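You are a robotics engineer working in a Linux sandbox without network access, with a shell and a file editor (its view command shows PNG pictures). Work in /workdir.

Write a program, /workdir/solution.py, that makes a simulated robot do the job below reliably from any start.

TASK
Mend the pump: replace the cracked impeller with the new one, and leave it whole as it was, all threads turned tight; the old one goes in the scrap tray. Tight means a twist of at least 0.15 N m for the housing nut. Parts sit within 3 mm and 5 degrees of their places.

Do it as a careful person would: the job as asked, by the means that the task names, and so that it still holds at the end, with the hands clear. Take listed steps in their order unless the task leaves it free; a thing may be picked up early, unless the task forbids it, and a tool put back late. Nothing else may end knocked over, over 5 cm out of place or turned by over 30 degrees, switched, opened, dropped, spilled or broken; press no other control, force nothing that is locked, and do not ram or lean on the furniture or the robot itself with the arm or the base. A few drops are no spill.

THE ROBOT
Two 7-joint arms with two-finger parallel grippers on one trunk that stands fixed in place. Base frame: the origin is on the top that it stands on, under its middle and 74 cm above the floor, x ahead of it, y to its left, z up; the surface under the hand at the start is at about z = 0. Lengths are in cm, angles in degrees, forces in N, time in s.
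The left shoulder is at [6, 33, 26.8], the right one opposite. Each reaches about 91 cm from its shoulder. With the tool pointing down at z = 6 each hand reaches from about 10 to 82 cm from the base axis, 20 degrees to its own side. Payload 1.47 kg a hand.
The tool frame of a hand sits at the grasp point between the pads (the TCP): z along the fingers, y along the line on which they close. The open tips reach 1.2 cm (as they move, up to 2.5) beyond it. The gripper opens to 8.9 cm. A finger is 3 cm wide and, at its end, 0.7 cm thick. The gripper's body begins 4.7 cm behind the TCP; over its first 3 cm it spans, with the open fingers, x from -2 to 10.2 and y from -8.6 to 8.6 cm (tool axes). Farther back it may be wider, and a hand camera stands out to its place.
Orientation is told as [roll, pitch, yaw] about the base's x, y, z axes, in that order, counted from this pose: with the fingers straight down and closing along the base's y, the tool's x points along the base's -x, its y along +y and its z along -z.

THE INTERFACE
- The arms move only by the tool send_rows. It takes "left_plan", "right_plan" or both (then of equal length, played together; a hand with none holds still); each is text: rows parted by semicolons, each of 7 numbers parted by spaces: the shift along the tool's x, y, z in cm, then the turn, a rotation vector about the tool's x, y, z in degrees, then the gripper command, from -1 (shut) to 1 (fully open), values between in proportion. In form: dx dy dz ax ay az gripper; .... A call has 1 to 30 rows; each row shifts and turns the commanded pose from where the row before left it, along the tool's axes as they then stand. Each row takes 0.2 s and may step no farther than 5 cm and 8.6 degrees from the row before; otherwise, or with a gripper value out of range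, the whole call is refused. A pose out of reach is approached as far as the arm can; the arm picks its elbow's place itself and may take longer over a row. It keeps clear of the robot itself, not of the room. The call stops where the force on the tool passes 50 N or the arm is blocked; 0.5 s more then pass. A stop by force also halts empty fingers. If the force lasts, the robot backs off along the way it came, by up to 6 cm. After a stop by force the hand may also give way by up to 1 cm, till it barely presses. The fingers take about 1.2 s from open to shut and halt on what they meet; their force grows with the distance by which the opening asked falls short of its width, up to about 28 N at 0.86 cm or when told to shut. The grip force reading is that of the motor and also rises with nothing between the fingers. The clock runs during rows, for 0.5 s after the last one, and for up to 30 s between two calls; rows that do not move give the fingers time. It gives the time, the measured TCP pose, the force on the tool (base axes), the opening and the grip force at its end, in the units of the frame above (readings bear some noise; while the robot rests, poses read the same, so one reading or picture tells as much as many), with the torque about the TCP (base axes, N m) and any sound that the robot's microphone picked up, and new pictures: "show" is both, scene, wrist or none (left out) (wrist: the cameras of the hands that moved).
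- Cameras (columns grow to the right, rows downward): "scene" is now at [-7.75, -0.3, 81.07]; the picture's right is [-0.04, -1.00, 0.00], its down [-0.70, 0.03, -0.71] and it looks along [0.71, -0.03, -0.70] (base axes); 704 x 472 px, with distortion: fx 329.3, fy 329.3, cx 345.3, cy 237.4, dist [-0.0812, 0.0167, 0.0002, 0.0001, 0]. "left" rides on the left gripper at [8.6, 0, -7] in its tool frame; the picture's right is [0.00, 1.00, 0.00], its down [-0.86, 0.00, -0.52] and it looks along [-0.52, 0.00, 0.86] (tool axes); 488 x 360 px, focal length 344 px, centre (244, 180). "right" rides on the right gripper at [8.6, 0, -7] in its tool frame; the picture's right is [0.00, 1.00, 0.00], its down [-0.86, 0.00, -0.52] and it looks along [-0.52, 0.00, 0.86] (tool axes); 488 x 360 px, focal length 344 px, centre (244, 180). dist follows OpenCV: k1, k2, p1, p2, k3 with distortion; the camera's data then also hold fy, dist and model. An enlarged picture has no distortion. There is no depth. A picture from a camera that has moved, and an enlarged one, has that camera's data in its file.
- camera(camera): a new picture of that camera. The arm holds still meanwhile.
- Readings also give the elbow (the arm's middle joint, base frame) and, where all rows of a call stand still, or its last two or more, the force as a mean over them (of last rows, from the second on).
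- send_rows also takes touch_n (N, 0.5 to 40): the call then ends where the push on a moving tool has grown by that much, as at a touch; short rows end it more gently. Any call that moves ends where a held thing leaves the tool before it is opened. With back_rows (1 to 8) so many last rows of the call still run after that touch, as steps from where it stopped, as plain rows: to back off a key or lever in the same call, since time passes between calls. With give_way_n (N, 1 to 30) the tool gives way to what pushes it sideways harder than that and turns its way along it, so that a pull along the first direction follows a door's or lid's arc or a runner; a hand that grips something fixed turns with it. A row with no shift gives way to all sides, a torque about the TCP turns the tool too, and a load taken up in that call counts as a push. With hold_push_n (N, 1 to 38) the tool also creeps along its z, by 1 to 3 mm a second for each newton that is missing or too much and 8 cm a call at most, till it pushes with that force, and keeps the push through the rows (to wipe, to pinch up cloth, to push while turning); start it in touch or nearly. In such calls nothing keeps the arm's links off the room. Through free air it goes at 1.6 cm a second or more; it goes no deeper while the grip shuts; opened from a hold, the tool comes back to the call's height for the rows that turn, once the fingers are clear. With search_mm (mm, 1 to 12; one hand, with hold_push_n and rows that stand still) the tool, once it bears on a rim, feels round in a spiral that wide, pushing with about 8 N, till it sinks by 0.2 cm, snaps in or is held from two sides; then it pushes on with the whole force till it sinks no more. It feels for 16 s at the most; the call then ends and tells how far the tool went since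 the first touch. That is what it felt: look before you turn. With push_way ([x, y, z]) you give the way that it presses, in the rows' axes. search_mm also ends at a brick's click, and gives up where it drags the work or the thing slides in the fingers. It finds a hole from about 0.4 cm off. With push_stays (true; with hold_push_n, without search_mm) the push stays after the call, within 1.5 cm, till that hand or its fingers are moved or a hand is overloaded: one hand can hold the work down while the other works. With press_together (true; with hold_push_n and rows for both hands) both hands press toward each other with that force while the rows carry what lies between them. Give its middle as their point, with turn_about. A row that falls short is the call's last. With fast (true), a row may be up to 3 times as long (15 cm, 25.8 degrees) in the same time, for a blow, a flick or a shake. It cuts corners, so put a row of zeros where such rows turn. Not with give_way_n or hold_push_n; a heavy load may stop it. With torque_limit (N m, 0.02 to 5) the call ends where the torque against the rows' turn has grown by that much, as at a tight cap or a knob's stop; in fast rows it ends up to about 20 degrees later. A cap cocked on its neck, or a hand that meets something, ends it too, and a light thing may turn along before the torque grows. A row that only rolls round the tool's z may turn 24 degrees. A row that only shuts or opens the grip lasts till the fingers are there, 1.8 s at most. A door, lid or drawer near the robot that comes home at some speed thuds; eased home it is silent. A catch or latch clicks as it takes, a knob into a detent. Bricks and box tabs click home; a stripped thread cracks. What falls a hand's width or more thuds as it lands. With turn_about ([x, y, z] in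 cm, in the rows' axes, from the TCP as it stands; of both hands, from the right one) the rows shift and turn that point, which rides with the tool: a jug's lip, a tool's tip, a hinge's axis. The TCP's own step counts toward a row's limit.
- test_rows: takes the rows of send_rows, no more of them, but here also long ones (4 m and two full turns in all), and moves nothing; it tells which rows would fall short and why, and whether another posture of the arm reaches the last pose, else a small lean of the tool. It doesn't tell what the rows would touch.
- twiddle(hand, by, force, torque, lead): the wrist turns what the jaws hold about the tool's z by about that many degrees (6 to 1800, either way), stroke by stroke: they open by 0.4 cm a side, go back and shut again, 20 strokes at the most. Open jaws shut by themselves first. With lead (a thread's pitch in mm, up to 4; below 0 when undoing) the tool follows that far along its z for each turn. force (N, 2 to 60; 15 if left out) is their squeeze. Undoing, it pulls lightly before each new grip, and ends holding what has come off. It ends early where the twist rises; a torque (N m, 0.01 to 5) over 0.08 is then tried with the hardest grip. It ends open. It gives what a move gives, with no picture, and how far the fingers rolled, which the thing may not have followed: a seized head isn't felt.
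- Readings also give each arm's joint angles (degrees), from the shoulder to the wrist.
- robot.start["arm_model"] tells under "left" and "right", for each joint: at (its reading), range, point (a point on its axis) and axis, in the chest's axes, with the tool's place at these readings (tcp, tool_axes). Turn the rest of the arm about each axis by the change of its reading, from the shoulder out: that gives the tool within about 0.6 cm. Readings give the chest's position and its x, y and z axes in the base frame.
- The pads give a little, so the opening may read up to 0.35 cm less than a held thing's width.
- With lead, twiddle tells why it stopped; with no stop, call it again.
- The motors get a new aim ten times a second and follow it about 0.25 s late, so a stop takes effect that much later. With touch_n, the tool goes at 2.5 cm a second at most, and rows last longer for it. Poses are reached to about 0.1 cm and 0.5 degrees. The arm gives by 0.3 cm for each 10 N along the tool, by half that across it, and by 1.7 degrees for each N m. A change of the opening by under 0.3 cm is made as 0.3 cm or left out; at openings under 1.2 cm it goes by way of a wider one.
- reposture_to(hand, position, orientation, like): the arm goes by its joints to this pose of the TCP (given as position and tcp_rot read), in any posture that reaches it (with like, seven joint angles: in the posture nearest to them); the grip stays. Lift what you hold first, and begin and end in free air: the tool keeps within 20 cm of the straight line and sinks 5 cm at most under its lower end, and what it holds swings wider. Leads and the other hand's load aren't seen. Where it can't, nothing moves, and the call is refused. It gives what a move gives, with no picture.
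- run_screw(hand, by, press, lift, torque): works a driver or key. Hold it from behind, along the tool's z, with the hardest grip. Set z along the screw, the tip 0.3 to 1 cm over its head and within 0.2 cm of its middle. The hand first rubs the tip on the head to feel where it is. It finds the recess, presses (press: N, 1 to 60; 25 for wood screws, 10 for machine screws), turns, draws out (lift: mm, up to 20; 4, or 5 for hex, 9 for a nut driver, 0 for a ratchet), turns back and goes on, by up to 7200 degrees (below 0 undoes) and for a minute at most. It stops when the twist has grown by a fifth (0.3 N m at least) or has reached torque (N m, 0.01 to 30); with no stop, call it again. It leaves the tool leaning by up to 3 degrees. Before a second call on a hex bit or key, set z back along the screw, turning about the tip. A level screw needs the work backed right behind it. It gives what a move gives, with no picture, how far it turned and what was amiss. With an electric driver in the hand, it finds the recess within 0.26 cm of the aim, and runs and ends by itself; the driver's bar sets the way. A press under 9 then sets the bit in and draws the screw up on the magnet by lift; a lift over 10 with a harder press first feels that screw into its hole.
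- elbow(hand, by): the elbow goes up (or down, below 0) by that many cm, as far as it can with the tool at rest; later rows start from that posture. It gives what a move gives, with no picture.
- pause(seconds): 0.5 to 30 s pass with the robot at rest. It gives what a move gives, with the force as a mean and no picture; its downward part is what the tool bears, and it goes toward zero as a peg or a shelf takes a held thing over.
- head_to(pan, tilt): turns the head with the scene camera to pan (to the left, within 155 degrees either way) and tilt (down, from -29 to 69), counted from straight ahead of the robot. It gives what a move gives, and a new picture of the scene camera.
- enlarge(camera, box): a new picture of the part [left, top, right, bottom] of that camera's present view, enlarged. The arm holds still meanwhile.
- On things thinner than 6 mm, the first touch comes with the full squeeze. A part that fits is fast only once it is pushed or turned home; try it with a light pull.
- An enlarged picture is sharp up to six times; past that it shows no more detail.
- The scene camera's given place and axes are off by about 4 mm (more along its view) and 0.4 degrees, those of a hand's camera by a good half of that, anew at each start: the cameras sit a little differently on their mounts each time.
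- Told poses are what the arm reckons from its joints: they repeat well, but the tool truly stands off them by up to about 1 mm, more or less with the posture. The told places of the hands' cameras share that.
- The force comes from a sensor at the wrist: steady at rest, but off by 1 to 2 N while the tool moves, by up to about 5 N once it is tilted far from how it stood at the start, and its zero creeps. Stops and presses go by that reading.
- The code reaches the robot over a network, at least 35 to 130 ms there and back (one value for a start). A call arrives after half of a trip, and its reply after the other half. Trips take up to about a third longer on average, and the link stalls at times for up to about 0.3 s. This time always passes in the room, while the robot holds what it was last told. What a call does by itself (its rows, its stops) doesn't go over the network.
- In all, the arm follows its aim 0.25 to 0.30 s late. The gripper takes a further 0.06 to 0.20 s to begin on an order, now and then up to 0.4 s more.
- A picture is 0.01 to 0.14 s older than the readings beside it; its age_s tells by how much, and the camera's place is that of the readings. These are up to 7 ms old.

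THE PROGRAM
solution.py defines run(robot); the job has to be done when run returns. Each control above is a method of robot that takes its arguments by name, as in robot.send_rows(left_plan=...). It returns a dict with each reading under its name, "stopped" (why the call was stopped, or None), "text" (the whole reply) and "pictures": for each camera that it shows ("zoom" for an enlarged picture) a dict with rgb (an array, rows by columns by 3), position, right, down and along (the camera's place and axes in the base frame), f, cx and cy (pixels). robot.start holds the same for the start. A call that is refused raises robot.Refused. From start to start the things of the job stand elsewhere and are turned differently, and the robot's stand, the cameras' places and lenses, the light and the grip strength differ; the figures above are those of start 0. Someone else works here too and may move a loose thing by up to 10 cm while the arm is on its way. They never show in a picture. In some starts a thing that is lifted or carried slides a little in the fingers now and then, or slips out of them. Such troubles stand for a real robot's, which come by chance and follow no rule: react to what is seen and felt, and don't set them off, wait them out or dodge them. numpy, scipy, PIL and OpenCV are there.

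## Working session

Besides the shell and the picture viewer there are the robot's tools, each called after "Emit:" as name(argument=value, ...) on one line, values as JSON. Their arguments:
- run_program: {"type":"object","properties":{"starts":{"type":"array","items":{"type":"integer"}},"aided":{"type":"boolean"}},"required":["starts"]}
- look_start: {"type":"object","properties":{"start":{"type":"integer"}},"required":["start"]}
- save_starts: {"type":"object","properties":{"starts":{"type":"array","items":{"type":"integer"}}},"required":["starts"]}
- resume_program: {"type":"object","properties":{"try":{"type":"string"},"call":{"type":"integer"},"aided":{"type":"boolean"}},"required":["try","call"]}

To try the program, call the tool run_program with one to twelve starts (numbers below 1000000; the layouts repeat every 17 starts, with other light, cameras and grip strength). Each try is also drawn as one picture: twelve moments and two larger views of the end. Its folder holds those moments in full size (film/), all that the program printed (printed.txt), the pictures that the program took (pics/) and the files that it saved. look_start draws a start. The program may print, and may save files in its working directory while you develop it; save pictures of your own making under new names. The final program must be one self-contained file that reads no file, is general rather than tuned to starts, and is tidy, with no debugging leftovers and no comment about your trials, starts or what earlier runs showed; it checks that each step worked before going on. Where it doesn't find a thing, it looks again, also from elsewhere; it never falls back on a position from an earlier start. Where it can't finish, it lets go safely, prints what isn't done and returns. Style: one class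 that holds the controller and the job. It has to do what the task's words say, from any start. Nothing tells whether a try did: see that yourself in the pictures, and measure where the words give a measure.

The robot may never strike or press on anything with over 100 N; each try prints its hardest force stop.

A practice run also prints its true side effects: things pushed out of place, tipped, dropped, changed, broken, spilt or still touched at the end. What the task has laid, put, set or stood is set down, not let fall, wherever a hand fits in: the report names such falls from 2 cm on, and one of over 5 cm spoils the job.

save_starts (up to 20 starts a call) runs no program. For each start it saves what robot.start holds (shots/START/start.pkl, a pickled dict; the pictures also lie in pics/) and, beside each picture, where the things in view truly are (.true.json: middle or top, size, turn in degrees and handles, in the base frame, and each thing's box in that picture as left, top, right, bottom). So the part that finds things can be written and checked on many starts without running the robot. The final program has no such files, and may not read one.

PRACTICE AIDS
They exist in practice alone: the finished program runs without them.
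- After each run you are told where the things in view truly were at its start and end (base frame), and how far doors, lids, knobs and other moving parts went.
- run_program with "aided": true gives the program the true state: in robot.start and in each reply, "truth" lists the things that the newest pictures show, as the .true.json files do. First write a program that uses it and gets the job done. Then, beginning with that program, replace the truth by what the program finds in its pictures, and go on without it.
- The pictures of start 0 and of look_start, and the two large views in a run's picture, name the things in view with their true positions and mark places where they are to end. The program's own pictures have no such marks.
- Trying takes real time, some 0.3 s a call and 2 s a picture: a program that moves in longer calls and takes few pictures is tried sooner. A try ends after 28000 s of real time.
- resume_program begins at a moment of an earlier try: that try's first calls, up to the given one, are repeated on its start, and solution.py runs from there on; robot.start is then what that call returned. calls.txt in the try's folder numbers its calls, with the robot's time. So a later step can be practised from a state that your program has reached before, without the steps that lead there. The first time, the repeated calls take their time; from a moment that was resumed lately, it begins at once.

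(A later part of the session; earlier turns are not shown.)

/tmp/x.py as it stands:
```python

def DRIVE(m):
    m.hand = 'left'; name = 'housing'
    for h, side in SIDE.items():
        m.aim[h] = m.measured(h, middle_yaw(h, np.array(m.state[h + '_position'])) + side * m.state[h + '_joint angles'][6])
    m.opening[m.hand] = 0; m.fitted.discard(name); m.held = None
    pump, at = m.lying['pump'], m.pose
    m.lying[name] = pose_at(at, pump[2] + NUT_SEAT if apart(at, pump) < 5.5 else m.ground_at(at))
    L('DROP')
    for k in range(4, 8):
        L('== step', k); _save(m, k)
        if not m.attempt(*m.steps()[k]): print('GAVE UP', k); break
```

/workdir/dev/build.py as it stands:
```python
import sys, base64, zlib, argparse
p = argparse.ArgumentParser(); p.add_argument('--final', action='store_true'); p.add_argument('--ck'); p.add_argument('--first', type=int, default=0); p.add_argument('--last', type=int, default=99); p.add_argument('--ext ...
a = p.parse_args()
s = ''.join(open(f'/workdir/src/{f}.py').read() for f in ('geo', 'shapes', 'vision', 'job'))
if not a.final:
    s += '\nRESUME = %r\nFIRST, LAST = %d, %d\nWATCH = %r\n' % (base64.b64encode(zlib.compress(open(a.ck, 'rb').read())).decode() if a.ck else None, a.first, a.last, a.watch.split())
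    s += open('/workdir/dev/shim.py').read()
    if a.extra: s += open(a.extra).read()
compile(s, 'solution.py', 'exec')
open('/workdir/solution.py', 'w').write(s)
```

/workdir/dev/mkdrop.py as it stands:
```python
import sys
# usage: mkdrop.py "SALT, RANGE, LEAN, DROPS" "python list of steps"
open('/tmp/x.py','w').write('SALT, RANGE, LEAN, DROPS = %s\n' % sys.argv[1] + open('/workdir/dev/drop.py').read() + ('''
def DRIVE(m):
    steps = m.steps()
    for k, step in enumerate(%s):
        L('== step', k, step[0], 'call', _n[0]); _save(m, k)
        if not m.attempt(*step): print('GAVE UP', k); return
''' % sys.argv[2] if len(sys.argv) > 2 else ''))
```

```bash
cd /workdir && cat src/vision.py; cat dev/shim.py; cat dev/drop.py; cat dev/ev.py
```

```text
# ---------------------------------------------------------------- seeing
# A view is a dict: a picture with its camera's place ('eye') and axes, and the shapes that
# stand in the way ('covers', each with its pose).

def view_of(picture, mount=np.zeros(6), covers=()):
    frame = np.column_stack([picture['right'], picture['down'], picture['along']]).astype(float)
    told = dict(picture, eye=np.array(picture['position'], float), frame=frame, covers=list(covers),
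                image=cv2.GaussianBlur(np.sqrt(np.float32(picture['rgb']) + 10), (0, 0), .8))
    return remounted(told, mount)


def remounted(view, mount):
    """The view with its camera shifted and turned about its own axes."""
    return dict(view, eye=view['eye'] + view['frame'] @ mount[:3], frame=view['frame'] @ turn(mount[3:]))


def project(view, points):
    local = (np.asarray(points, float) - view['eye']) @ view['frame']
    x, y = np.moveaxis(local[..., :2] / np.maximum(local[..., 2:], .1), -1, 0)
    if view.get('dist') is not None:
        k1, k2, p1, p2, k3 = view['dist']
        r2 = np.minimum(x * x + y * y, 3)
        bulge = 1 + r2 * (k1 + r2 * (k2 + r2 * k3))
        x, y = (x * bulge + 2 * p1 * x * y + p2 * (r2 + 2 * x * x),
                y * bulge + 2 * p2 * x * y + p1 * (r2 + 2 * y * y))
    return np.stack([view['cx'] + view['f'] * x, view['cy'] + view.get('fy', view['f']) * y], -1)


def in_frame(view, pixels, margin=3):
    size = np.array(view['rgb'].shape[1::-1])
    return ((pixels > margin) & (pixels < size - margin)).all(-1)


def sample(image, pixels):
    return cv2.remap(image, np.float32(pixels - .5), None, cv2.INTER_LINEAR, borderMode=cv2.BORDER_REPLICATE)


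def ground(centre, z, half, cell):
    """A square grid of points at height z, indexed [x, y]."""
    steps = np.arange(-round(half / cell), round(half / cell) + 1) * cell
    x, y = np.meshgrid(centre[0] + steps, centre[1] + steps, indexing='ij')
    return np.stack([x, y, np.full_like(x, z)], -1)


def blocked(prism, points, eye):
    """Which of the points the prism hides from the eye."""
    normals, limits = faces(prism)
    room, rate = limits - points @ normals.T, (eye - points) @ normals.T + 1e-12
    enter = np.where(rate < 0, room / rate, 0).max(1)
    leave = np.where(rate > 0, room / rate, 1).min(1)
    return np.maximum(enter, 0) < leave


def seen_edges(view, shape, pose, gap=.15):
    """Points on the edges that the view shows of the shape, and their directions, in its frame."""
    rotation = axes(pose)
    eye = (view['eye'] - pose[:3]) @ rotation
    found = []
    for owner, (outline, bottom, top) in enumerate(shape):
        side = np.roll(outline, -1, 0) - outline
        length = np.linalg.norm(side, axis=1)
        facing = (side[:, ::-1] * [1, -1] * (eye[:2] - outline)).sum(1) > 0
        ends = np.cumsum(length)
        along = np.arange(gap / 2, ends[-1], gap)
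        k = np.searchsorted(ends, along)
        way = side[k] / length[k, None]
        place = outline[k] + way * (along - ends[k] + length[k])[:, None]
        rims = [(top - .01, eye[2] > top), (bottom + .01, eye[2] < bottom)]
        for z, in_sight in rims if top > bottom else rims[:1]:
            found += [[*p, z, *w, 0, owner] for p, w, front in zip(place, way, facing[k])
                      if in_sight or front and top > bottom]
        found += [[*corner, z, 0, 0, 1, owner] for corner in outline[facing != np.roll(facing, 1)]
                  for z in np.arange(bottom + gap, top - gap / 2, gap)]
    found = np.array(found)
    points, world = found[:, :3], found[:, :3] @ rotation.T + pose[:3]
    keep = in_frame(view, project(view, world))
    for owner, prism in enumerate(shape):
        if prism[2] > prism[1]:
            keep &= ~blocked(prism, points, eye) | (found[:, 6] == owner)
    for cover, at in view['covers']:
        for prism in cover:
            keep &= ~blocked(prism, (world - at[:3]) @ axes(at), (view['eye'] - at[:3]) @ axes(at))
    return points[keep], found[keep, 3:6]


def best_matches(view, shape, poses, radius, cell=.08, count=1):
    """Slides each of the poses over the level within the radius; gives the best (score, pose) pairs."""
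    size = extent_of(shape) + 3
    level = np.mean([p[2] + max(prism[2] for prism in shape) * axes(p)[2, 2] * .8 for p in poses])
    grid = ground(poses[0], level, radius + size, cell)
    pixels = project(view, grid)
    scale = cell * view['f'] / np.linalg.norm(view['eye'] - poses[0][:3])
    flat = sample(cv2.GaussianBlur(view['image'], (0, 0), .4 * scale), pixels)
    gx, gy = cv2.Sobel(flat, -1, 0, 1, scale=1 / 8), cv2.Sobel(flat, -1, 1, 0, scale=1 / 8)
    field = np.dstack([(gx * gx - gy * gy).sum(2), 2 * (gx * gy).sum(2)])
    field *= (in_frame(view, pixels) / ((gx * gx + gy * gy).sum(2) + .1))[..., None]
    field = cv2.GaussianBlur(np.float32(field), (0, 0), .8)
    n = round(size / cell)
    offsets = ground((0, 0), 0, (len(grid) // 2 - n) * cell, cell)
    matches = []
    for pose in poses:
        points, ways = seen_edges(view, shape, pose, 2 * cell)
        if len(points) < 10:
            continue
        rays = np.stack([points, points + .01 * ways]) @ axes(pose).T + pose[:3] - view['eye']
        start, end = (view['eye'] + rays * ((level - view['eye'][2]) / rays[..., 2:]))[..., :2]
        cells = np.round((start - poses[0][:2]) / cell).astype(int)
        inside = (np.abs(cells) <= n).all(1)
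        template = np.zeros((2 * n + 1, 2 * n + 1, 2), np.float32)
        np.add.at(template, tuple(cells[inside].T + n),
                  -heading(2 * bearing((end - start)[inside].T)) / len(points))
        score = cv2.matchTemplate(field, template, cv2.TM_CCORR)
        score[np.linalg.norm(offsets, axis=2) > radius] = -1
        for _ in range(count):
            peak = np.unravel_index(score.argmax(), score.shape)
            matches.append((float(score[peak]), pose + [*offsets[peak], 0, 0, 0]))
            score[np.linalg.norm(offsets - offsets[peak], axis=2) < 1] = -1
    return sorted(matches, key=lambda match: -match[0])


def edge_marks(view, shape, pose, reach):
    """Pairs the shape's edge points with the picture's edges that lie within reach of them."""
    points, ways = seen_edges(view, shape, pose)
    if len(points) < 12:
        return None
    world = points @ axes(pose).T + pose[:3]
    pixels = project(view, world)
    along = project(view, world + .01 * ways @ axes(pose).T) - pixels
    along /= np.linalg.norm(along, axis=1, keepdims=True) + 1e-12
    across = along[:, ::-1] * [1, -1]
    scale = view['f'] / ((world - view['eye']) @ view['frame'][:, 2])
    span = max(2.5, reach * scale.mean())
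    steps = np.arange(-np.ceil(span) - 1, np.ceil(span) + 1.1, .5)
    line = pixels[:, None] + steps[:, None] * across[:, None]
    profile = sum(sample(view['image'], line + k * along[:, None]) for k in (-1, 0, 1)) / 3
    slope = np.linalg.norm(np.gradient(profile, .5, axis=1), axis=2)
    before, middle, after = slope[:, :-2], slope[:, 1:-1], slope[:, 2:]
    peak = (middle >= before) & (middle > after) & (middle > .15)
    merit = peak * middle / (middle + .6) * np.exp(-(steps[1:-1] / span) ** 2)
    at = np.arange(len(points)), merit.argmax(1)
    bend = np.minimum(before[at] - 2 * middle[at] + after[at], -1e-6)
    offset = steps[1:-1][at[1]] + np.clip((before[at] - after[at]) / bend / 4, -.25, .25)
    weight = peak[at] * middle[at] / (middle[at] + .4)
    return points, pixels + offset[:, None] * across, across / scale[:, None], weight


def fit(views, shape, pose, free, reaches=(.3, .15, .08, .05), calibrate=False):
    """Draws the shape onto the edges in the views, by the free terms of its pose and, on request,
    the camera's mount. Gives the pose, the share of its edges that are confirmed, and the mount."""
    pose, mount = np.array(pose, float), np.zeros(6)

    def unpack(change):
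        step = np.zeros(6)
        step[free] = change[:len(free)]
        rotation = turn(step[[4, 5, 3]]) @ axes(pose)
        return (pose_of(pose[:3] + step[:3], rotation, pose[3]),
                mount + change[len(free):] if calibrate else mount)

    def misses(at, on):
        rotation = axes(at)
        return np.concatenate([
            ((project(remounted(view, on), points @ rotation.T + at[:3]) - pixels) * across).sum(1)
            for view, (points, pixels, across, _) in zip(views, marks)])

    size = len(free) + 6 * calibrate
    stiffness = np.r_[np.full(len(free), 1e-4), np.full(6 * calibrate, .3)]
    for reach in reaches:
        marks = [edge_marks(remounted(view, mount), shape, pose, reach) for view in views]
        if any(mark is None for mark in marks):
            return pose, 0., mount
        weight = np.concatenate([mark[3] for mark in marks])
        miss, change = misses(pose, mount), np.zeros(size)
        slopes = np.column_stack([(misses(*unpack(step)) - miss) * 100 for step in np.eye(size) / 100])
        pull = stiffness * np.r_[np.zeros(len(free)), mount][:size]
        for spread in reach * np.array([1, .5, .3, .3, .3]):
            trust = weight / (1 + ((miss + slopes @ change) / spread) ** 2)
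            change = -np.linalg.solve(slopes.T * trust @ slopes + np.diag(stiffness),
                                      slopes.T @ (trust * miss) + pull)
        pose, mount = unpack(change)
    confirmed = (np.abs(misses(pose, mount)) < .06) & (weight > 0)
    return pose, float(confirmed.sum() / max(len(confirmed), 35 * extent_of(shape))), mount


def colours(view, grid):
    """Hue (degrees), saturation and value at the grid's points; the value is 0 outside the picture."""
    pixels = project(view, grid)
    rgb = sample(np.float32(view['rgb']), pixels) * in_frame(view, pixels)[..., None]
    return np.moveaxis(cv2.cvtColor(np.float32(rgb / 255), cv2.COLOR_RGB2HSV), 2, 0)


def coloured(name, hue, saturation, value, mirroring=False):
    """Where a thing of that name could be, by its colour; a nut's polished top may be mirroring the room."""
    if name == 'board':
        return (hue > 85) & (hue < 185) & (saturation > .07) & (value > .12)
    if name == 'tray':
        return ((hue < 13) | (hue > 340)) & (saturation > .45) & (value > .2)
    if name == 'new impeller':
        return (hue > 200) & (hue < 250) & (saturation > .3) & (value > .1)
    if name == 'old impeller':
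        return (value > 0) & (value < .36) & (saturation < .6)
    if name in NUTS:
        return (value > .15) & (saturation < (.55 if mirroring else .38))
    return (hue > 13) & (hue < 50) & (saturation > .35)


def morphed(mask, how, cells):
    kernel = cv2.getStructuringElement(cv2.MORPH_ELLIPSE, (cells, cells))
    return cv2.morphologyEx(np.uint8(mask), how, kernel) > 0


def patches(mask):
    """The mask's connected patches, the largest first."""
    count, labels, stats, _ = cv2.connectedComponentsWithStats(np.uint8(mask))
    return [labels == k + 1 for k in np.argsort(-stats[1:, cv2.CC_STAT_AREA])[:40]]


def hull(mask):
    outline = cv2.convexHull(cv2.findNonZero(np.uint8(mask)))
    return cv2.fillConvexPoly(np.zeros(mask.shape, np.uint8), outline, 1) > 0


def room_within(mask):
    return cv2.distanceTransform(np.uint8(mask), cv2.DIST_L2, 5) * CELL




# ================= development shim (not part of the final program)
import pickle, traceback, os, time, sys
np.set_printoptions(precision=2, suppress=True, linewidth=200)
_log = open('log.txt', 'w'); _n = [0]; _pic = [0]; _seen = set()
def L(*a):
    _log.write(' '.join(str(np.round(x, 3)) if isinstance(x, (float, np.floating)) else str(x) for x in a) + '\n'); _log.flush()
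class Spy:
    def __init__(s, robot): s.r = robot; s.start = robot.start; s.Refused = robot.Refused; s.m = None; s.truth = robot.start.get('truth')
    def __getattr__(s, name):
        def f(**k):
            r = getattr(s.r, name)(**k); _n[0] += 1
            if r.get('truth') and name in ('enlarge', 'camera'):
                t = r['truth']; t = t['things'] if isinstance(t, dict) else t
                now = ['%s %s t%s y%s' % (x['name'], x['centre'], x.get('tilt'), x.get('yaw')) for x in t if 'centre' in x]
                new = [x for x in now if x not in _seen]; _seen.update(new)
                if new: L('    TRUTH', '; '.join(new))
            if name in ('enlarge', 'camera'): return r
            h = k.get('hand') or ('left' if 'left_plan' in k else 'right')
            skip = ('left_', 'right_', 'chest', 'head', 'clock', 'right joints', 'left joints', 'stops so far')
            extra = [l.replace('the force on the tool changed by as much as was asked; the commanded pose now lies on the row', 'TOUCH|').split('|')[0][:200] for l in r['text'].split('\n') if l and not l.startswith(skip)]
            if name == 'test_rows':
                if 'short' in r['text']: L('   test', extra)
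                return r
            o = {a: b for a, b in k.items() if 'plan' not in a and a != 'hand'}
            L('  ', _n[0], name[:4], r['clock'], h[0], r[h+'_position'], r[h+'_tcp_rot'], 'F', r[h+'_wrist_force'], 'Tz', r[h+'_wrist_torque'][2], 'w', r[h+'_width'], 'j7', r[h+'_joint angles'][6], ('foot %.2f' % (compose(pose_of(np.array(r[h+'_position']), Rotation.from_euler('xyz', r[h+'_tcp_rot'], degrees=True).as_matrix()), s.m.grasp)[2] - s.m.seat_pose(s.m.held)[2])) if s.m and s.m.held else '', o or '', extra or '')
            return r
        return f
def _wrap(name, show=False):
    f = getattr(PumpMender, name)
    def g(self, *a, **k):
        L('>', name, *[x for x in a if isinstance(x, (str, float, int))])
        r = f(self, *a, **k)
        if name == 'see_held': L('    grasp', self.grasp)
        if name == 'calibrate': L('    mount', self.mount[self.hand])
        if name == 'foot_height': L('    foot', float(r))
        if name == 'choose': L('    goal', r, 'cost', float(self.cost(r, a[1])) if r is not None else '')
        if name in ('roll_range', 'feel_twist', 'see_fitted'): L('    ->', name, np.array(r))
        return r
    setattr(PumpMender, name, g)
for _name in vars(PumpMender).copy():
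    if _name in 'see_held calibrate choose put_on see_pump find pick_up set_down let_go survey roll_range feel_twist ease see_fitted look_round inspect check_seated press_home run_down unscrew pull_off'.split() + WATCH: _wrap(_name)
_match = PumpMender.match
def _m(self, view, name, guesses, radius, *a, **k):
    t = time.time(); pose, q = _match(self, view, name, guesses, radius, *a, **k); guess = guesses[0]
    _pic[0] += 1
    L('    match', _pic[0], name, 'r', radius, pose, 'q %.2f' % q, 'moved', pose[:3]-guess[:3], '%.1fs' % (time.time()-t), 'n', len(guesses))
    keep = {a: b for a, b in view.items() if a not in ('image', 'rgb')}
    keep['jpg'] = cv2.imencode('.jpg', view['rgb'], [1, 97])[1]
    with open('fits.pkl', 'ab') as f: pickle.dump(dict(n=_pic[0], view=keep, name=name, shape=self.shape_of(name), guess=guess, pose=pose, q=q, radius=radius, grasp=self.grasp, held=self.held, lying=dict(self.lying), fitted=set(self.fitted), count=len(guesses), hand=self.measured(self.hand) if self.hand else None), f)
    return pose, q
PumpMender.match = _m
def _save(m, k):
    d = {a: b for a, b in vars(m).items() if a not in ('robot', 'state', 'scene', 'grid')}
    d['lens'] = {h: ({a: b for a, b in v.items() if a not in ('image', 'rgb')}, p) for h, (v, p) in m.lens.items()}
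    for a in ('board_room', 'free_room'):
        if d[a] is not None: d[a] = np.packbits(d[a] > 0)
    pickle.dump(d, open('ck%02d.pkl' % k, 'wb'))
def run(robot):
    spy = Spy(robot)
    if RESUME:
        import base64, zlib
        m = PumpMender.__new__(PumpMender); vars(m).update(pickle.loads(zlib.decompress(base64.b64decode(RESUME))))
        m.robot, m.state, m.grid, m.scene = spy, dict(robot.start), ground(MAP_MIDDLE, BOARD_TOP, MAP_HALF, CELL), None
        for v, _ in m.lens.values(): v['rgb'] = np.zeros((360, 488, 3), np.uint8)
        n = len(m.grid)
        for a in ('board_room', 'free_room'): k = np.unpackbits(getattr(m, a))[:n*n].reshape(n, n) > 0; setattr(m, a, room_within(k) - room_within(~k) * (a == 'board_room'))
    else:
        m = PumpMender(spy)
    spy.m = m; vars(m).setdefault('snags', []); vars(m).setdefault('failures', 0)
    try:
        DRIVE(m)
    except Exception as e:
        L('EXC', traceback.format_exc()); print('EXC', repr(e), traceback.format_exc()[-300:] if not isinstance(e, (RuntimeError, LookupError)) or isinstance(e, (KeyError, IndexError)) else '')
    print('end', m.state['clock'])
_print = print
def print(*a):
    _print(*a); L('PRINT', *a)
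    e = sys.exc_info()[1]
    if isinstance(e, (KeyError, IndexError)): _print(traceback.format_exc()[-500:])
def DRIVE(m):
    for k, step in enumerate(m.steps()):
        if k < FIRST: continue
        if k > LAST: break
        L('== step', k, step[0], 'call', _n[0], 'clock', m.state['clock']); _save(m, k)
        if not m.attempt(*step): print('GAVE UP', k); break
# practice only: opens the fingers while carrying, to try the recovery
_send = PumpMender.send
_rng = [None]; _lift = dict(name=None, path=0, at=0, count={})
def _s(self, poses, **options):
    if _rng[0] is None: _rng[0] = np.random.default_rng(int(self.lens['left'][0]['image'].sum() + self.aim['left'][0] * 1e3) + SALT)
    d = _lift
    if not self.held or self.held in self.fitted: d['name'] = None
    elif not options and self.held in DROPS and tilt(self.grasp) < 15:
        if d['name'] != self.held:
            n = d['count'][self.held] = d['count'].get(self.held, 0) + 1
            d.update(name=self.held, path=0, at=_rng[0].uniform(*RANGE) if n in DROPS[self.held] else 1e9)
        last = self.pose
        for k, p in enumerate(poses):
            step = np.linalg.norm((p - last)[:3])
            if d['path'] + step > d['at']:
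                cut = last + (p - last) * (d['at'] - d['path']) / step; d['at'] = 1e9
                _send(self, list(poses[:k]) + [cut])
                if cut[2] > 12 and LEAN:
                    for _ in range(5):
                        g = swung(cut, [*(_rng[0].uniform(*LEAN) * heading(_rng[0].uniform(0, 360))), 0], cut)
                        if self.cost(g, self.held) < 8 and self.reaches(line(cut, g, 3)): _send(self, line(cut, g, 3)); break
                L('DROP', self.held, self.held_pose); name, self.held = self.held, None
                self.grip(kind(name)['width'] + 1.2); self.grip(0); self.held = name
                self.call('enlarge', camera='scene', box=[0, 0, 704, 472])
                return _send(self, [self.pose])
            d['path'] += step; last = p
    return _send(self, poses, **options)
PumpMender.send = _s
import sys, re, numpy as np
# unusual events: shifts in the fingers, things found elsewhere, weak matches, stops
for d in sys.argv[1:]:
    out = []; prev = ''; step = ''; call = ''
    for l in open(d + '/log.txt'):
        if l.startswith('== step'): step = l.split()[2]
        m = re.match(r'\s+(\d+) send', l)
        if m: call = m[1]
        m = re.match(r'\s+match (\d+) (.*?) r (\S+) \[(.*?)\] q (\S+) moved \[(.*?)\]', l)
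        if m:
            mv = np.array(m[6].split(), float); q = float(m[5]); p = np.array(m[4].split(), float)
            if prev.startswith('> see_held') and (np.linalg.norm(mv) > .3 or q < .8): out.append('s%s c%s #%s held %s %s q%.2f lean %s' % (step, call, m[1], m[2], mv, q, p[4:].round()))
            elif int(step) > 0 and not prev.startswith('> see_held') and (np.hypot(*mv[:2]) > .7 or q < .72): out.append('s%s c%s #%s %s r%s %s q%.2f' % (step, call, m[1], m[2], m[3], mv[:2].round(1), q))
        if l.startswith('PRINT') and 'end' not in l[:10]: out.append('s%s c%s %s' % (step, call, l[6:].strip().split(': ')[-1]))
        if ' send ' in l and re.search(r"\['(?!stopped in row \d+ \(\w+ hand\): (TOUCH|the torque))(?!the \w+ tool went)", l): out.append('s%s c%s %s' % (step, call, l[l.rindex("['"):].strip()[:90]))
        if not l.startswith('    TRUTH'): prev = l
    seen = []; [seen.append(o) for o in out if o not in seen]
    print(d.split('/')[-1], ' | '.join(seen[:14]))
```

```bash
cd /workdir && cp -r src /tmp/src_v5 && python3 dev/mkdrop.py "11,(1,35),(0,14),{'housing':[1,3],'old impeller':[1],'new impeller':[1]}" "steps[:8]" && python3 dev/build.py --extra /tmp/x.py && wc -l solution.py
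```

```text
1618 solution.py
```

Emit:
run_program(starts=[146,147,148,149,150,151], aided=true)

```text
start 146: the program ran to its end; ended at 2166 s after 951 calls; force stops 0; side effects: none; picture: runs/037_start146/film.png
truly, at the start (base frame, cm): impeller middle [16.1, -3.9, 1.6], turned 147.0 degrees; pump housing middle [32.2, -15.0, 9.9], turned -90.0 degrees; housing nut middle [35.6, -15.0, 11.5], turned -90.0 degrees; housing nut middle [28.7, -11.0, 11.5], turned -90.0 degrees; housing nut middle [28.7, -19.0, 11.5], turned -90.0 degrees; scrap tray top [35.4, 3.2, 1.3], turned -86.0 degrees; water pump leaflet middle [60.2, 15.3, 13.3], turned -91.0 degrees; water pump body middle [31.0, -15.0, 6.4], turned -90.0 degrees; scrap tray middle [35.4, 3.2, 2.3], turned -86.0 degrees; water pump kit board middle [33.0, -15.0, 0.5], turned -90.0 degrees; striped t-shirt middle [61.9, -28.0, 3.9], its own corners (two of the hem, then the upper outer ends) [[69.9, -28.4, 0.6], [62.3, -30.3, 0.5], [60.2, -18.2, 0.5], [67.9, -35.3, 0.7]], the middle of its top edge [52.8, -22.7, 0.5], 17% lying open; white washing basket middle [62.7, -27.0, 4.5], turned -90.0 degrees
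truly, at the end (base frame, cm): pump housing middle [30.5, -14.0, 9.9], turned 30.0 degrees; housing nut middle [44.0, -15.1, 1.9], turned -122.0 degrees; housing nut middle [30.0, -29.0, 1.9], turned -64.0 degrees; housing nut middle [22.1, -29.1, 1.9], turned -3.0 degrees; cracked impeller middle [35.4, 3.3, 2.4], turned 60.0 degrees; scrap tray top [35.4, 3.2, 1.3], turned -86.0 degrees; water pump body middle [31.1, -15.0, 6.4], turned -90.0 degrees; water pump kit board middle [33.0, -15.0, 0.5], turned -90.0 degrees; scrap tray middle [35.4, 3.2, 2.3], turned -86.0 degrees; striped t-shirt middle [61.9, -28.0, 3.9], its own corners (two of the hem, then the upper outer ends) [[69.9, -28.4, 0.6], [62.3, -30.3, 0.5], [60.2, -18.2, 0.5], [67.9, -35.3, 0.7]], the middle of its top edge [52.8, -22.7, 0.5], 17% lying open; white washing basket middle [62.7, -27.0, 4.5], turned -90.0 degrees; water pump leaflet middle [60.2, 15.3, 13.3], turned -91.0 degrees
To take off the housing: the housing slipped out of the fingers.
To take off the housing: the housing is not in sight.
To take off the housing: the housing is not in sight.
To take off the housing: the housing is not in sight.
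To take off the housing: the housing is not in sight.
To take off the housing: the housing is not in sight.
To take off the housing: the housing is not in sight.
To put the old impeller in the scrap tray: the old impeller slipped out of the fingers.
To fit the new impeller: the new impeller slipped out of the fingers.
end 2166.2

start 147: the program ran to its end; ended at 845 s after 720 calls; force stops 0; side effects: seapump impeller is still touched; picture: runs/037_start147/film.png
truly, at the start (base frame, cm): impeller middle [69.4, 13.9, 1.6], turned 109.0 degrees; pump housing middle [60.0, -2.2, 9.9], turned -180.0 degrees; housing nut middle [60.0, -5.6, 11.5], turned -180.0 degrees; housing nut middle [64.0, 1.3, 11.5], turned -180.0 degrees; housing nut middle [56.0, 1.3, 11.5], turned -180.0 degrees; scrap tray top [81.5, -9.0, 1.3], turned 180.0 degrees; striped t-shirt middle [47.0, -31.8, 3.9], its own corners (two of the hem, then the upper outer ends) [[46.5, -39.9, 0.6], [44.7, -32.3, 0.5], [56.8, -30.2, 0.5], [39.7, -37.9, 0.7]], the middle of its top edge [52.3, -22.8, 0.5], 17% lying open; white washing basket middle [48.0, -32.7, 4.5], turned 180.0 degrees; water pump body middle [60.0, -1.0, 6.4], turned 180.0 degrees; water pump kit board middle [60.0, -3.0, 0.5], turned 180.0 degrees
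truly, at the end (base frame, cm): impeller middle [44.1, 7.3, 17.1], turned 64.0 degrees; pump housing middle [43.2, -13.0, 3.3], turned -90.0 degrees; housing nut middle [46.0, -0.9, 1.9], turned -5.0 degrees; housing nut middle [60.0, -12.9, 1.9], turned -35.0 degrees; housing nut middle [67.9, -13.0, 1.9], turned -125.0 degrees; scrap tray top [81.5, -9.0, 1.3], turned 180.0 degrees; water pump body middle [59.9, -1.0, 6.4], turned -180.0 degrees; water pump kit board middle [60.0, -3.0, 0.5], turned -180.0 degrees; striped t-shirt middle [47.0, -31.8, 3.9], its own corners (two of the hem, then the upper outer ends) [[46.5, -39.9, 0.6], [44.7, -32.3, 0.5], [56.8, -30.2, 0.5], [39.7, -37.9, 0.7]], the middle of its top edge [52.3, -22.8, 0.5], 17% lying open; white washing basket middle [48.0, -32.7, 4.5], turned 180.0 degrees; scrap tray middle [81.5, -9.0, 2.3], turned 180.0 degrees
To take off the housing: the housing slipped out of the fingers.
To put the old impeller in the scrap tray: the old impeller slipped out of the fingers.
To fit the new impeller: the new impeller slipped out of the fingers.
To fit the new impeller: the right hand did not get through.
To fit the new impeller: the right hand finds no way to the pump.
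To fit the new impeller: the right hand finds no way to the pump.
To fit the new impeller: the right hand finds no way to the pump.
To fit the new impeller: the right hand finds no way to the pump.
To fit the new impeller: the right hand finds no way to the pump.
To fit the new impeller: the right hand finds no way to the pump.
To fit the new impeller: the right hand finds no way to the pump.
To fit the new impeller: the right hand finds no way to the pump.
To fit the new impeller: the right hand finds no way to the pump.
To fit the new impeller: the right hand finds no way to the pump.
GAVE UP 6
end 824.3

start 148: the program ran to its end; ended at 1547 s after 660 calls; force stops 0; side effects: none; picture: runs/037_start148/film.png
truly, at the start (base frame, cm): impeller middle [26.6, 11.8, 2.0], turned -128.0 degrees; pump housing middle [32.2, -5.0, 9.9], turned -90.0 degrees; housing nut middle [35.6, -5.0, 11.5], turned -90.0 degrees; housing nut middle [28.7, -1.0, 11.5], turned -90.0 degrees; housing nut middle [28.7, -9.0, 11.5], turned -90.0 degrees; scrap tray top [39.0, 16.5, 1.3], turned -90.0 degrees; scrap tray middle [39.0, 16.5, 2.3], turned -90.0 degrees; water pump leaflet middle [60.9, 22.0, 13.3], turned -92.0 degrees; water pump body middle [31.0, -5.0, 6.4], turned -90.0 degrees; water pump kit board middle [33.0, -5.0, 0.5], turned -90.0 degrees; striped t-shirt middle [61.8, -18.0, 3.9], its own corners (two of the hem, then the upper outer ends) [[69.9, -18.5, 0.6], [62.3, -20.3, 0.5], [60.2, -8.2, 0.5], [67.9, -25.3, 0.7]], the middle of its top edge [52.8, -12.7, 0.5], 17% lying open; white washing basket middle [62.7, -17.0, 4.5], turned -90.0 degrees
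truly, at the end (base frame, cm): pump housing middle [30.7, -6.2, 9.9], turned 151.0 degrees; housing nut middle [44.0, -4.9, 1.9], turned 8.0 degrees; housing nut middle [34.0, -19.2, 1.9], turned -146.0 degrees; housing nut middle [44.0, -13.1, 1.9], turned 151.0 degrees; cracked impeller middle [39.1, 16.7, 2.4], turned -29.0 degrees; scrap tray top [39.1, 16.5, 1.3], turned -90.0 degrees; water pump body middle [31.2, -5.2, 6.4], turned -90.0 degrees; water pump kit board middle [33.1, -5.0, 0.5], turned -90.0 degrees; scrap tray middle [39.1, 16.5, 2.3], turned -90.0 degrees; striped t-shirt middle [61.8, -18.0, 3.9], its own corners (two of the hem, then the upper outer ends) [[69.9, -18.5, 0.6], [62.3, -20.3, 0.5], [60.2, -8.2, 0.5], [67.9, -25.3, 0.7]], the middle of its top edge [52.8, -12.7, 0.5], 17% lying open; white washing basket middle [62.7, -17.0, 4.5], turned -90.0 degrees; water pump leaflet middle [60.9, 22.0, 13.3], turned -92.0 degrees
To take off the housing: the housing slipped out of the fingers.
To take off the housing: the housing slipped out of the fingers.
To take off the housing: the views of the pump do not agree.
To fit the new impeller: the new impeller slipped out of the fingers.
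end 1547.3

start 149: the program ran to its end; ended at 2798 s after 1871 calls; force stops 0; side effects: none; picture: runs/037_start149/film.png
truly, at the start (base frame, cm): impeller middle [12.7, 6.5, 1.1], turned -49.0 degrees; pump housing middle [32.2, -10.0, 9.9], turned -90.0 degrees; housing nut middle [35.6, -10.0, 11.5], turned -90.0 degrees; housing nut middle [28.7, -6.0, 11.5], turned -90.0 degrees; housing nut middle [28.7, -14.0, 11.5], turned -90.0 degrees; scrap tray top [39.0, 11.5, 1.3], turned -90.0 degrees; scrap tray middle [39.0, 11.5, 2.3], turned -90.0 degrees; water pump leaflet middle [59.6, 23.7, 13.3], turned -90.0 degrees; water pump body middle [31.0, -10.0, 6.4], turned -90.0 degrees; water pump kit board middle [33.0, -10.0, 0.5], turned -90.0 degrees; striped t-shirt middle [61.9, -23.0, 3.9], its own corners (two of the hem, then the upper outer ends) [[69.9, -23.4, 0.6], [62.3, -25.3, 0.5], [60.2, -13.2, 0.5], [67.9, -30.3, 0.7]], the middle of its top edge [52.8, -17.7, 0.5], 17% lying open; white washing basket middle [62.7, -22.0, 4.5], turned -90.0 degrees
truly, at the end (base frame, cm): impeller middle [44.0, -17.7, 3.3], turned 172.0 degrees; pump housing middle [25.9, 10.1, 3.5], turned -84.0 degrees; housing nut middle [44.1, -11.0, 1.9], turned 56.0 degrees; housing nut middle [44.1, -3.1, 1.9], turned -95.0 degrees; housing nut middle [32.1, -25.0, 1.9], turned -64.0 degrees; cracked impeller middle [39.1, 11.3, 2.4], turned -120.0 degrees; scrap tray top [39.1, 11.4, 1.3], turned -90.0 degrees; water pump kit board middle [33.0, -10.0, 0.5], turned -90.0 degrees; water pump body middle [31.1, -10.1, 6.4], turned -90.0 degrees; striped t-shirt middle [62.3, -23.0, 3.9], its own corners (two of the hem,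 then the upper outer ends) [[70.3, -23.5, 0.6], [62.7, -25.3, 0.5], [60.7, -13.1, 0.5], [68.2, -30.4, 0.7]], the middle of its top edge [53.2, -17.6, 0.5], 17% lying open; white washing basket middle [63.1, -22.0, 4.5], turned -91.0 degrees; scrap tray middle [39.1, 11.4, 2.3], turned -90.0 degrees; water pump leaflet middle [59.6, 23.7, 13.3], turned -90.0 degrees
To take off the housing: the housing slipped out of the fingers.
To put the old impeller in the scrap tray: the old impeller slipped out of the fingers.
To fit the new impeller: the new impeller slipped out of the fingers.
To fit the new impeller: the new impeller does not come squarely into the hand.
To fit the new impeller: the new impeller does not come squarely into the hand.
To fit the new impeller: the new impeller does not come squarely into the hand.
To fit the new impeller: the new impeller does not come squarely into the hand.
To fit the new impeller: the new impeller does not come squarely into the hand.
To fit the new impeller: the new impeller does not come squarely into the hand.
To fit the new impeller: the new impeller does not come squarely into the hand.
To fit the new impeller: the new impeller does not come squarely into the hand.
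To fit the new impeller: the new impeller does not come squarely into the hand.
To fit the new impeller: the new impeller does not come squarely into the hand.
To fit the new impeller: the new impeller does not come squarely into the hand.
GAVE UP 6
end 2797.9

start 150: the program ran to its end; ended at 2061 s after 1441 calls; force stops 1, the hardest at 50 N; side effects: none; picture: runs/037_start150/film.png
truly, at the start (base frame, cm): impeller middle [9.4, 0.4, 1.1], turned 82.0 degrees; pump housing middle [27.2, -10.0, 9.9], turned -90.0 degrees; housing nut middle [30.6, -10.0, 11.5], turned -90.0 degrees; housing nut middle [23.7, -6.0, 11.5], turned -90.0 degrees; housing nut middle [23.7, -14.0, 11.5], turned -90.0 degrees; scrap tray top [29.9, 8.5, 1.3], turned 57.0 degrees; scrap tray middle [29.9, 8.5, 2.3], turned 57.0 degrees; water pump leaflet middle [55.5, 20.2, 13.3], turned -88.0 degrees; water pump body middle [26.0, -10.0, 6.4], turned -90.0 degrees; water pump kit board middle [28.0, -10.0, 0.5], turned -90.0 degrees; striped t-shirt middle [56.9, -23.0, 3.9], its own corners (two of the hem, then the upper outer ends) [[64.9, -23.4, 0.6], [57.3, -25.3, 0.5], [55.2, -13.2, 0.5], [62.9, -30.3, 0.7]], the middle of its top edge [47.8, -17.7, 0.5], 17% lying open; white washing basket middle [57.7, -22.0, 4.5], turned -90.0 degrees
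truly, at the end (base frame, cm): impeller middle [17.2, -8.8, 2.0], turned 111.0 degrees; pump housing middle [37.2, -26.9, 3.3], turned -90.0 degrees; housing nut middle [38.0, -14.9, 1.9], turned 67.0 degrees; housing nut middle [25.9, -24.5, 1.9], turned -78.0 degrees; housing nut middle [38.0, -7.0, 1.9], turned 77.0 degrees; cracked impeller middle [30.1, 8.4, 2.4], turned -58.0 degrees; scrap tray top [29.9, 8.5, 1.3], turned 57.0 degrees; water pump body middle [26.1, -9.9, 6.4], turned -90.0 degrees; water pump kit board middle [28.0, -10.0, 0.5], turned -90.0 degrees; scrap tray middle [29.9, 8.5, 2.3], turned 57.0 degrees; striped t-shirt middle [56.9, -23.0, 3.9], its own corners (two of the hem, then the upper outer ends) [[64.9, -23.4, 0.6], [57.3, -25.3, 0.5], [55.2, -13.2, 0.5], [62.9, -30.3, 0.7]], the middle of its top edge [47.8, -17.7, 0.5], 17% lying open; white washing basket middle [57.7, -22.0, 4.5], turned -90.0 degrees
To put the old impeller in the scrap tray: the old impeller slipped out of the fingers.
To put the old impeller in the scrap tray: the old impeller does not come squarely into the hand.
To put the old impeller in the scrap tray: the old impeller does not come squarely into the hand.
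To put the old impeller in the scrap tray: the old impeller does not come squarely into the hand.
To put the old impeller in the scrap tray: the old impeller does not come squarely into the hand.
To put the old impeller in the scrap tray: the old impeller does not come squarely into the hand.
To put the old impeller in the scrap tray: the old impeller does not come squarely into the hand.
To put the old impeller in the scrap tray: the place for the old impeller is not as it was seen.
To fit the new impeller: the new impeller slipped out of the fingers.
To fit the new impeller: the new impeller was missed by the fingers.
To fit the new impeller: the new impeller was missed by the fingers.
To fit the new impeller: the new impeller was missed by the fingers.
To fit the new impeller: the new impeller was missed by the fingers.
To fit the new impeller: the new impeller was missed by the fingers.
To fit the new impeller: the new impeller was missed by the fingers.
To fit the new impeller: the new impeller was missed by the fingers.
To fit the new impeller: the new impeller was missed by the fingers.
To fit the new impeller: the new impeller was missed by the fingers.
To fit the new impeller: the new impeller was missed by the fingers.
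To fit the new impeller: the new impeller was missed by the fingers.
GAVE UP 6
end 2060.9

start 151: the program ran to its end; ended at 852 s after 552 calls; force stops 0; side effects: seapump worn was dropped, not set down; picture: runs/037_start151/film.png
truly, at the start (base frame, cm): impeller middle [74.8, 12.5, 1.9], turned -73.0 degrees; pump housing middle [60.0, -2.2, 9.9], turned -180.0 degrees; housing nut middle [60.0, -5.6, 11.5], turned -180.0 degrees; housing nut middle [64.0, 1.3, 11.5], turned -180.0 degrees; housing nut middle [56.0, 1.3, 11.5], turned -180.0 degrees; scrap tray top [81.5, -9.0, 1.3], turned 180.0 degrees; water pump body middle [60.0, -1.0, 6.4], turned 180.0 degrees; water pump kit board middle [60.0, -3.0, 0.5], turned 180.0 degrees; striped t-shirt middle [47.0, -31.8, 3.9], its own corners (two of the hem, then the upper outer ends) [[46.5, -39.9, 0.6], [44.7, -32.3, 0.5], [56.8, -30.2, 0.5], [39.7, -37.9, 0.7]], the middle of its top edge [52.3, -22.8, 0.5], 17% lying open; white washing basket middle [48.0, -32.7, 4.5], turned 180.0 degrees
truly, at the end (base frame, cm): impeller middle [74.8, 12.5, 1.9], turned -72.0 degrees; pump housing middle [41.2, -11.0, 3.3], turned -90.0 degrees; housing nut middle [46.0, -0.9, 1.9], turned -4.0 degrees; housing nut middle [54.1, -13.0, 1.9], turned -33.0 degrees; housing nut middle [67.9, -13.0, 1.9], turned -126.0 degrees; cracked impeller middle [70.7, -4.1, 3.3], turned -108.0 degrees; scrap tray top [81.5, -9.0, 1.3], turned -180.0 degrees; blue enamel mug middle [33.4, -79.8, 16.0], turned -30.0 degrees; red enamel mug middle [15.5, -81.6, 16.0], turned -160.0 degrees; egg middle [55.0, -77.0, 14.1], turned 20.0 degrees; long gas lighter middle [-3.3, -75.0, 13.2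], turned 0.0 degrees; striped t-shirt middle [47.0, -31.8, 3.9], its own corners (two of the hem, then the upper outer ends) [[46.5, -39.9, 0.6], [44.7, -32.3, 0.5], [56.8, -30.2, 0.5], [39.7, -37.9, 0.7]], the middle of its top edge [52.3, -22.8, 0.5], 17% lying open; white washing basket middle [48.0, -32.7, 4.5], turned 180.0 degrees
To take off the housing: the housing slipped out of the fingers.
To put the old impeller in the scrap tray: the old impeller slipped out of the fingers.
To put the old impeller in the scrap tray: the right hand did not get through.
To put the old impeller in the scrap tray: the right hand did not get through.
To put the old impeller in the scrap tray: the right hand did not get through.
To put the old impeller in the scrap tray: the right hand did not get through.
To put the old impeller in the scrap tray: the right hand did not get through.
To put the old impeller in the scrap tray: no hand finds a way to the old impeller.
To put the old impeller in the scrap tray: no hand finds a way to the old impeller.
To put the old impeller in the scrap tray: no hand finds a way to the old impeller.
To put the old impeller in the scrap tray: no hand finds a way to the old impeller.
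To put the old impeller in the scrap tray: no hand finds a way to the old impeller.
To put the old impeller in the scrap tray: no hand finds a way to the old impeller.
GAVE UP 5
end 852.0
```

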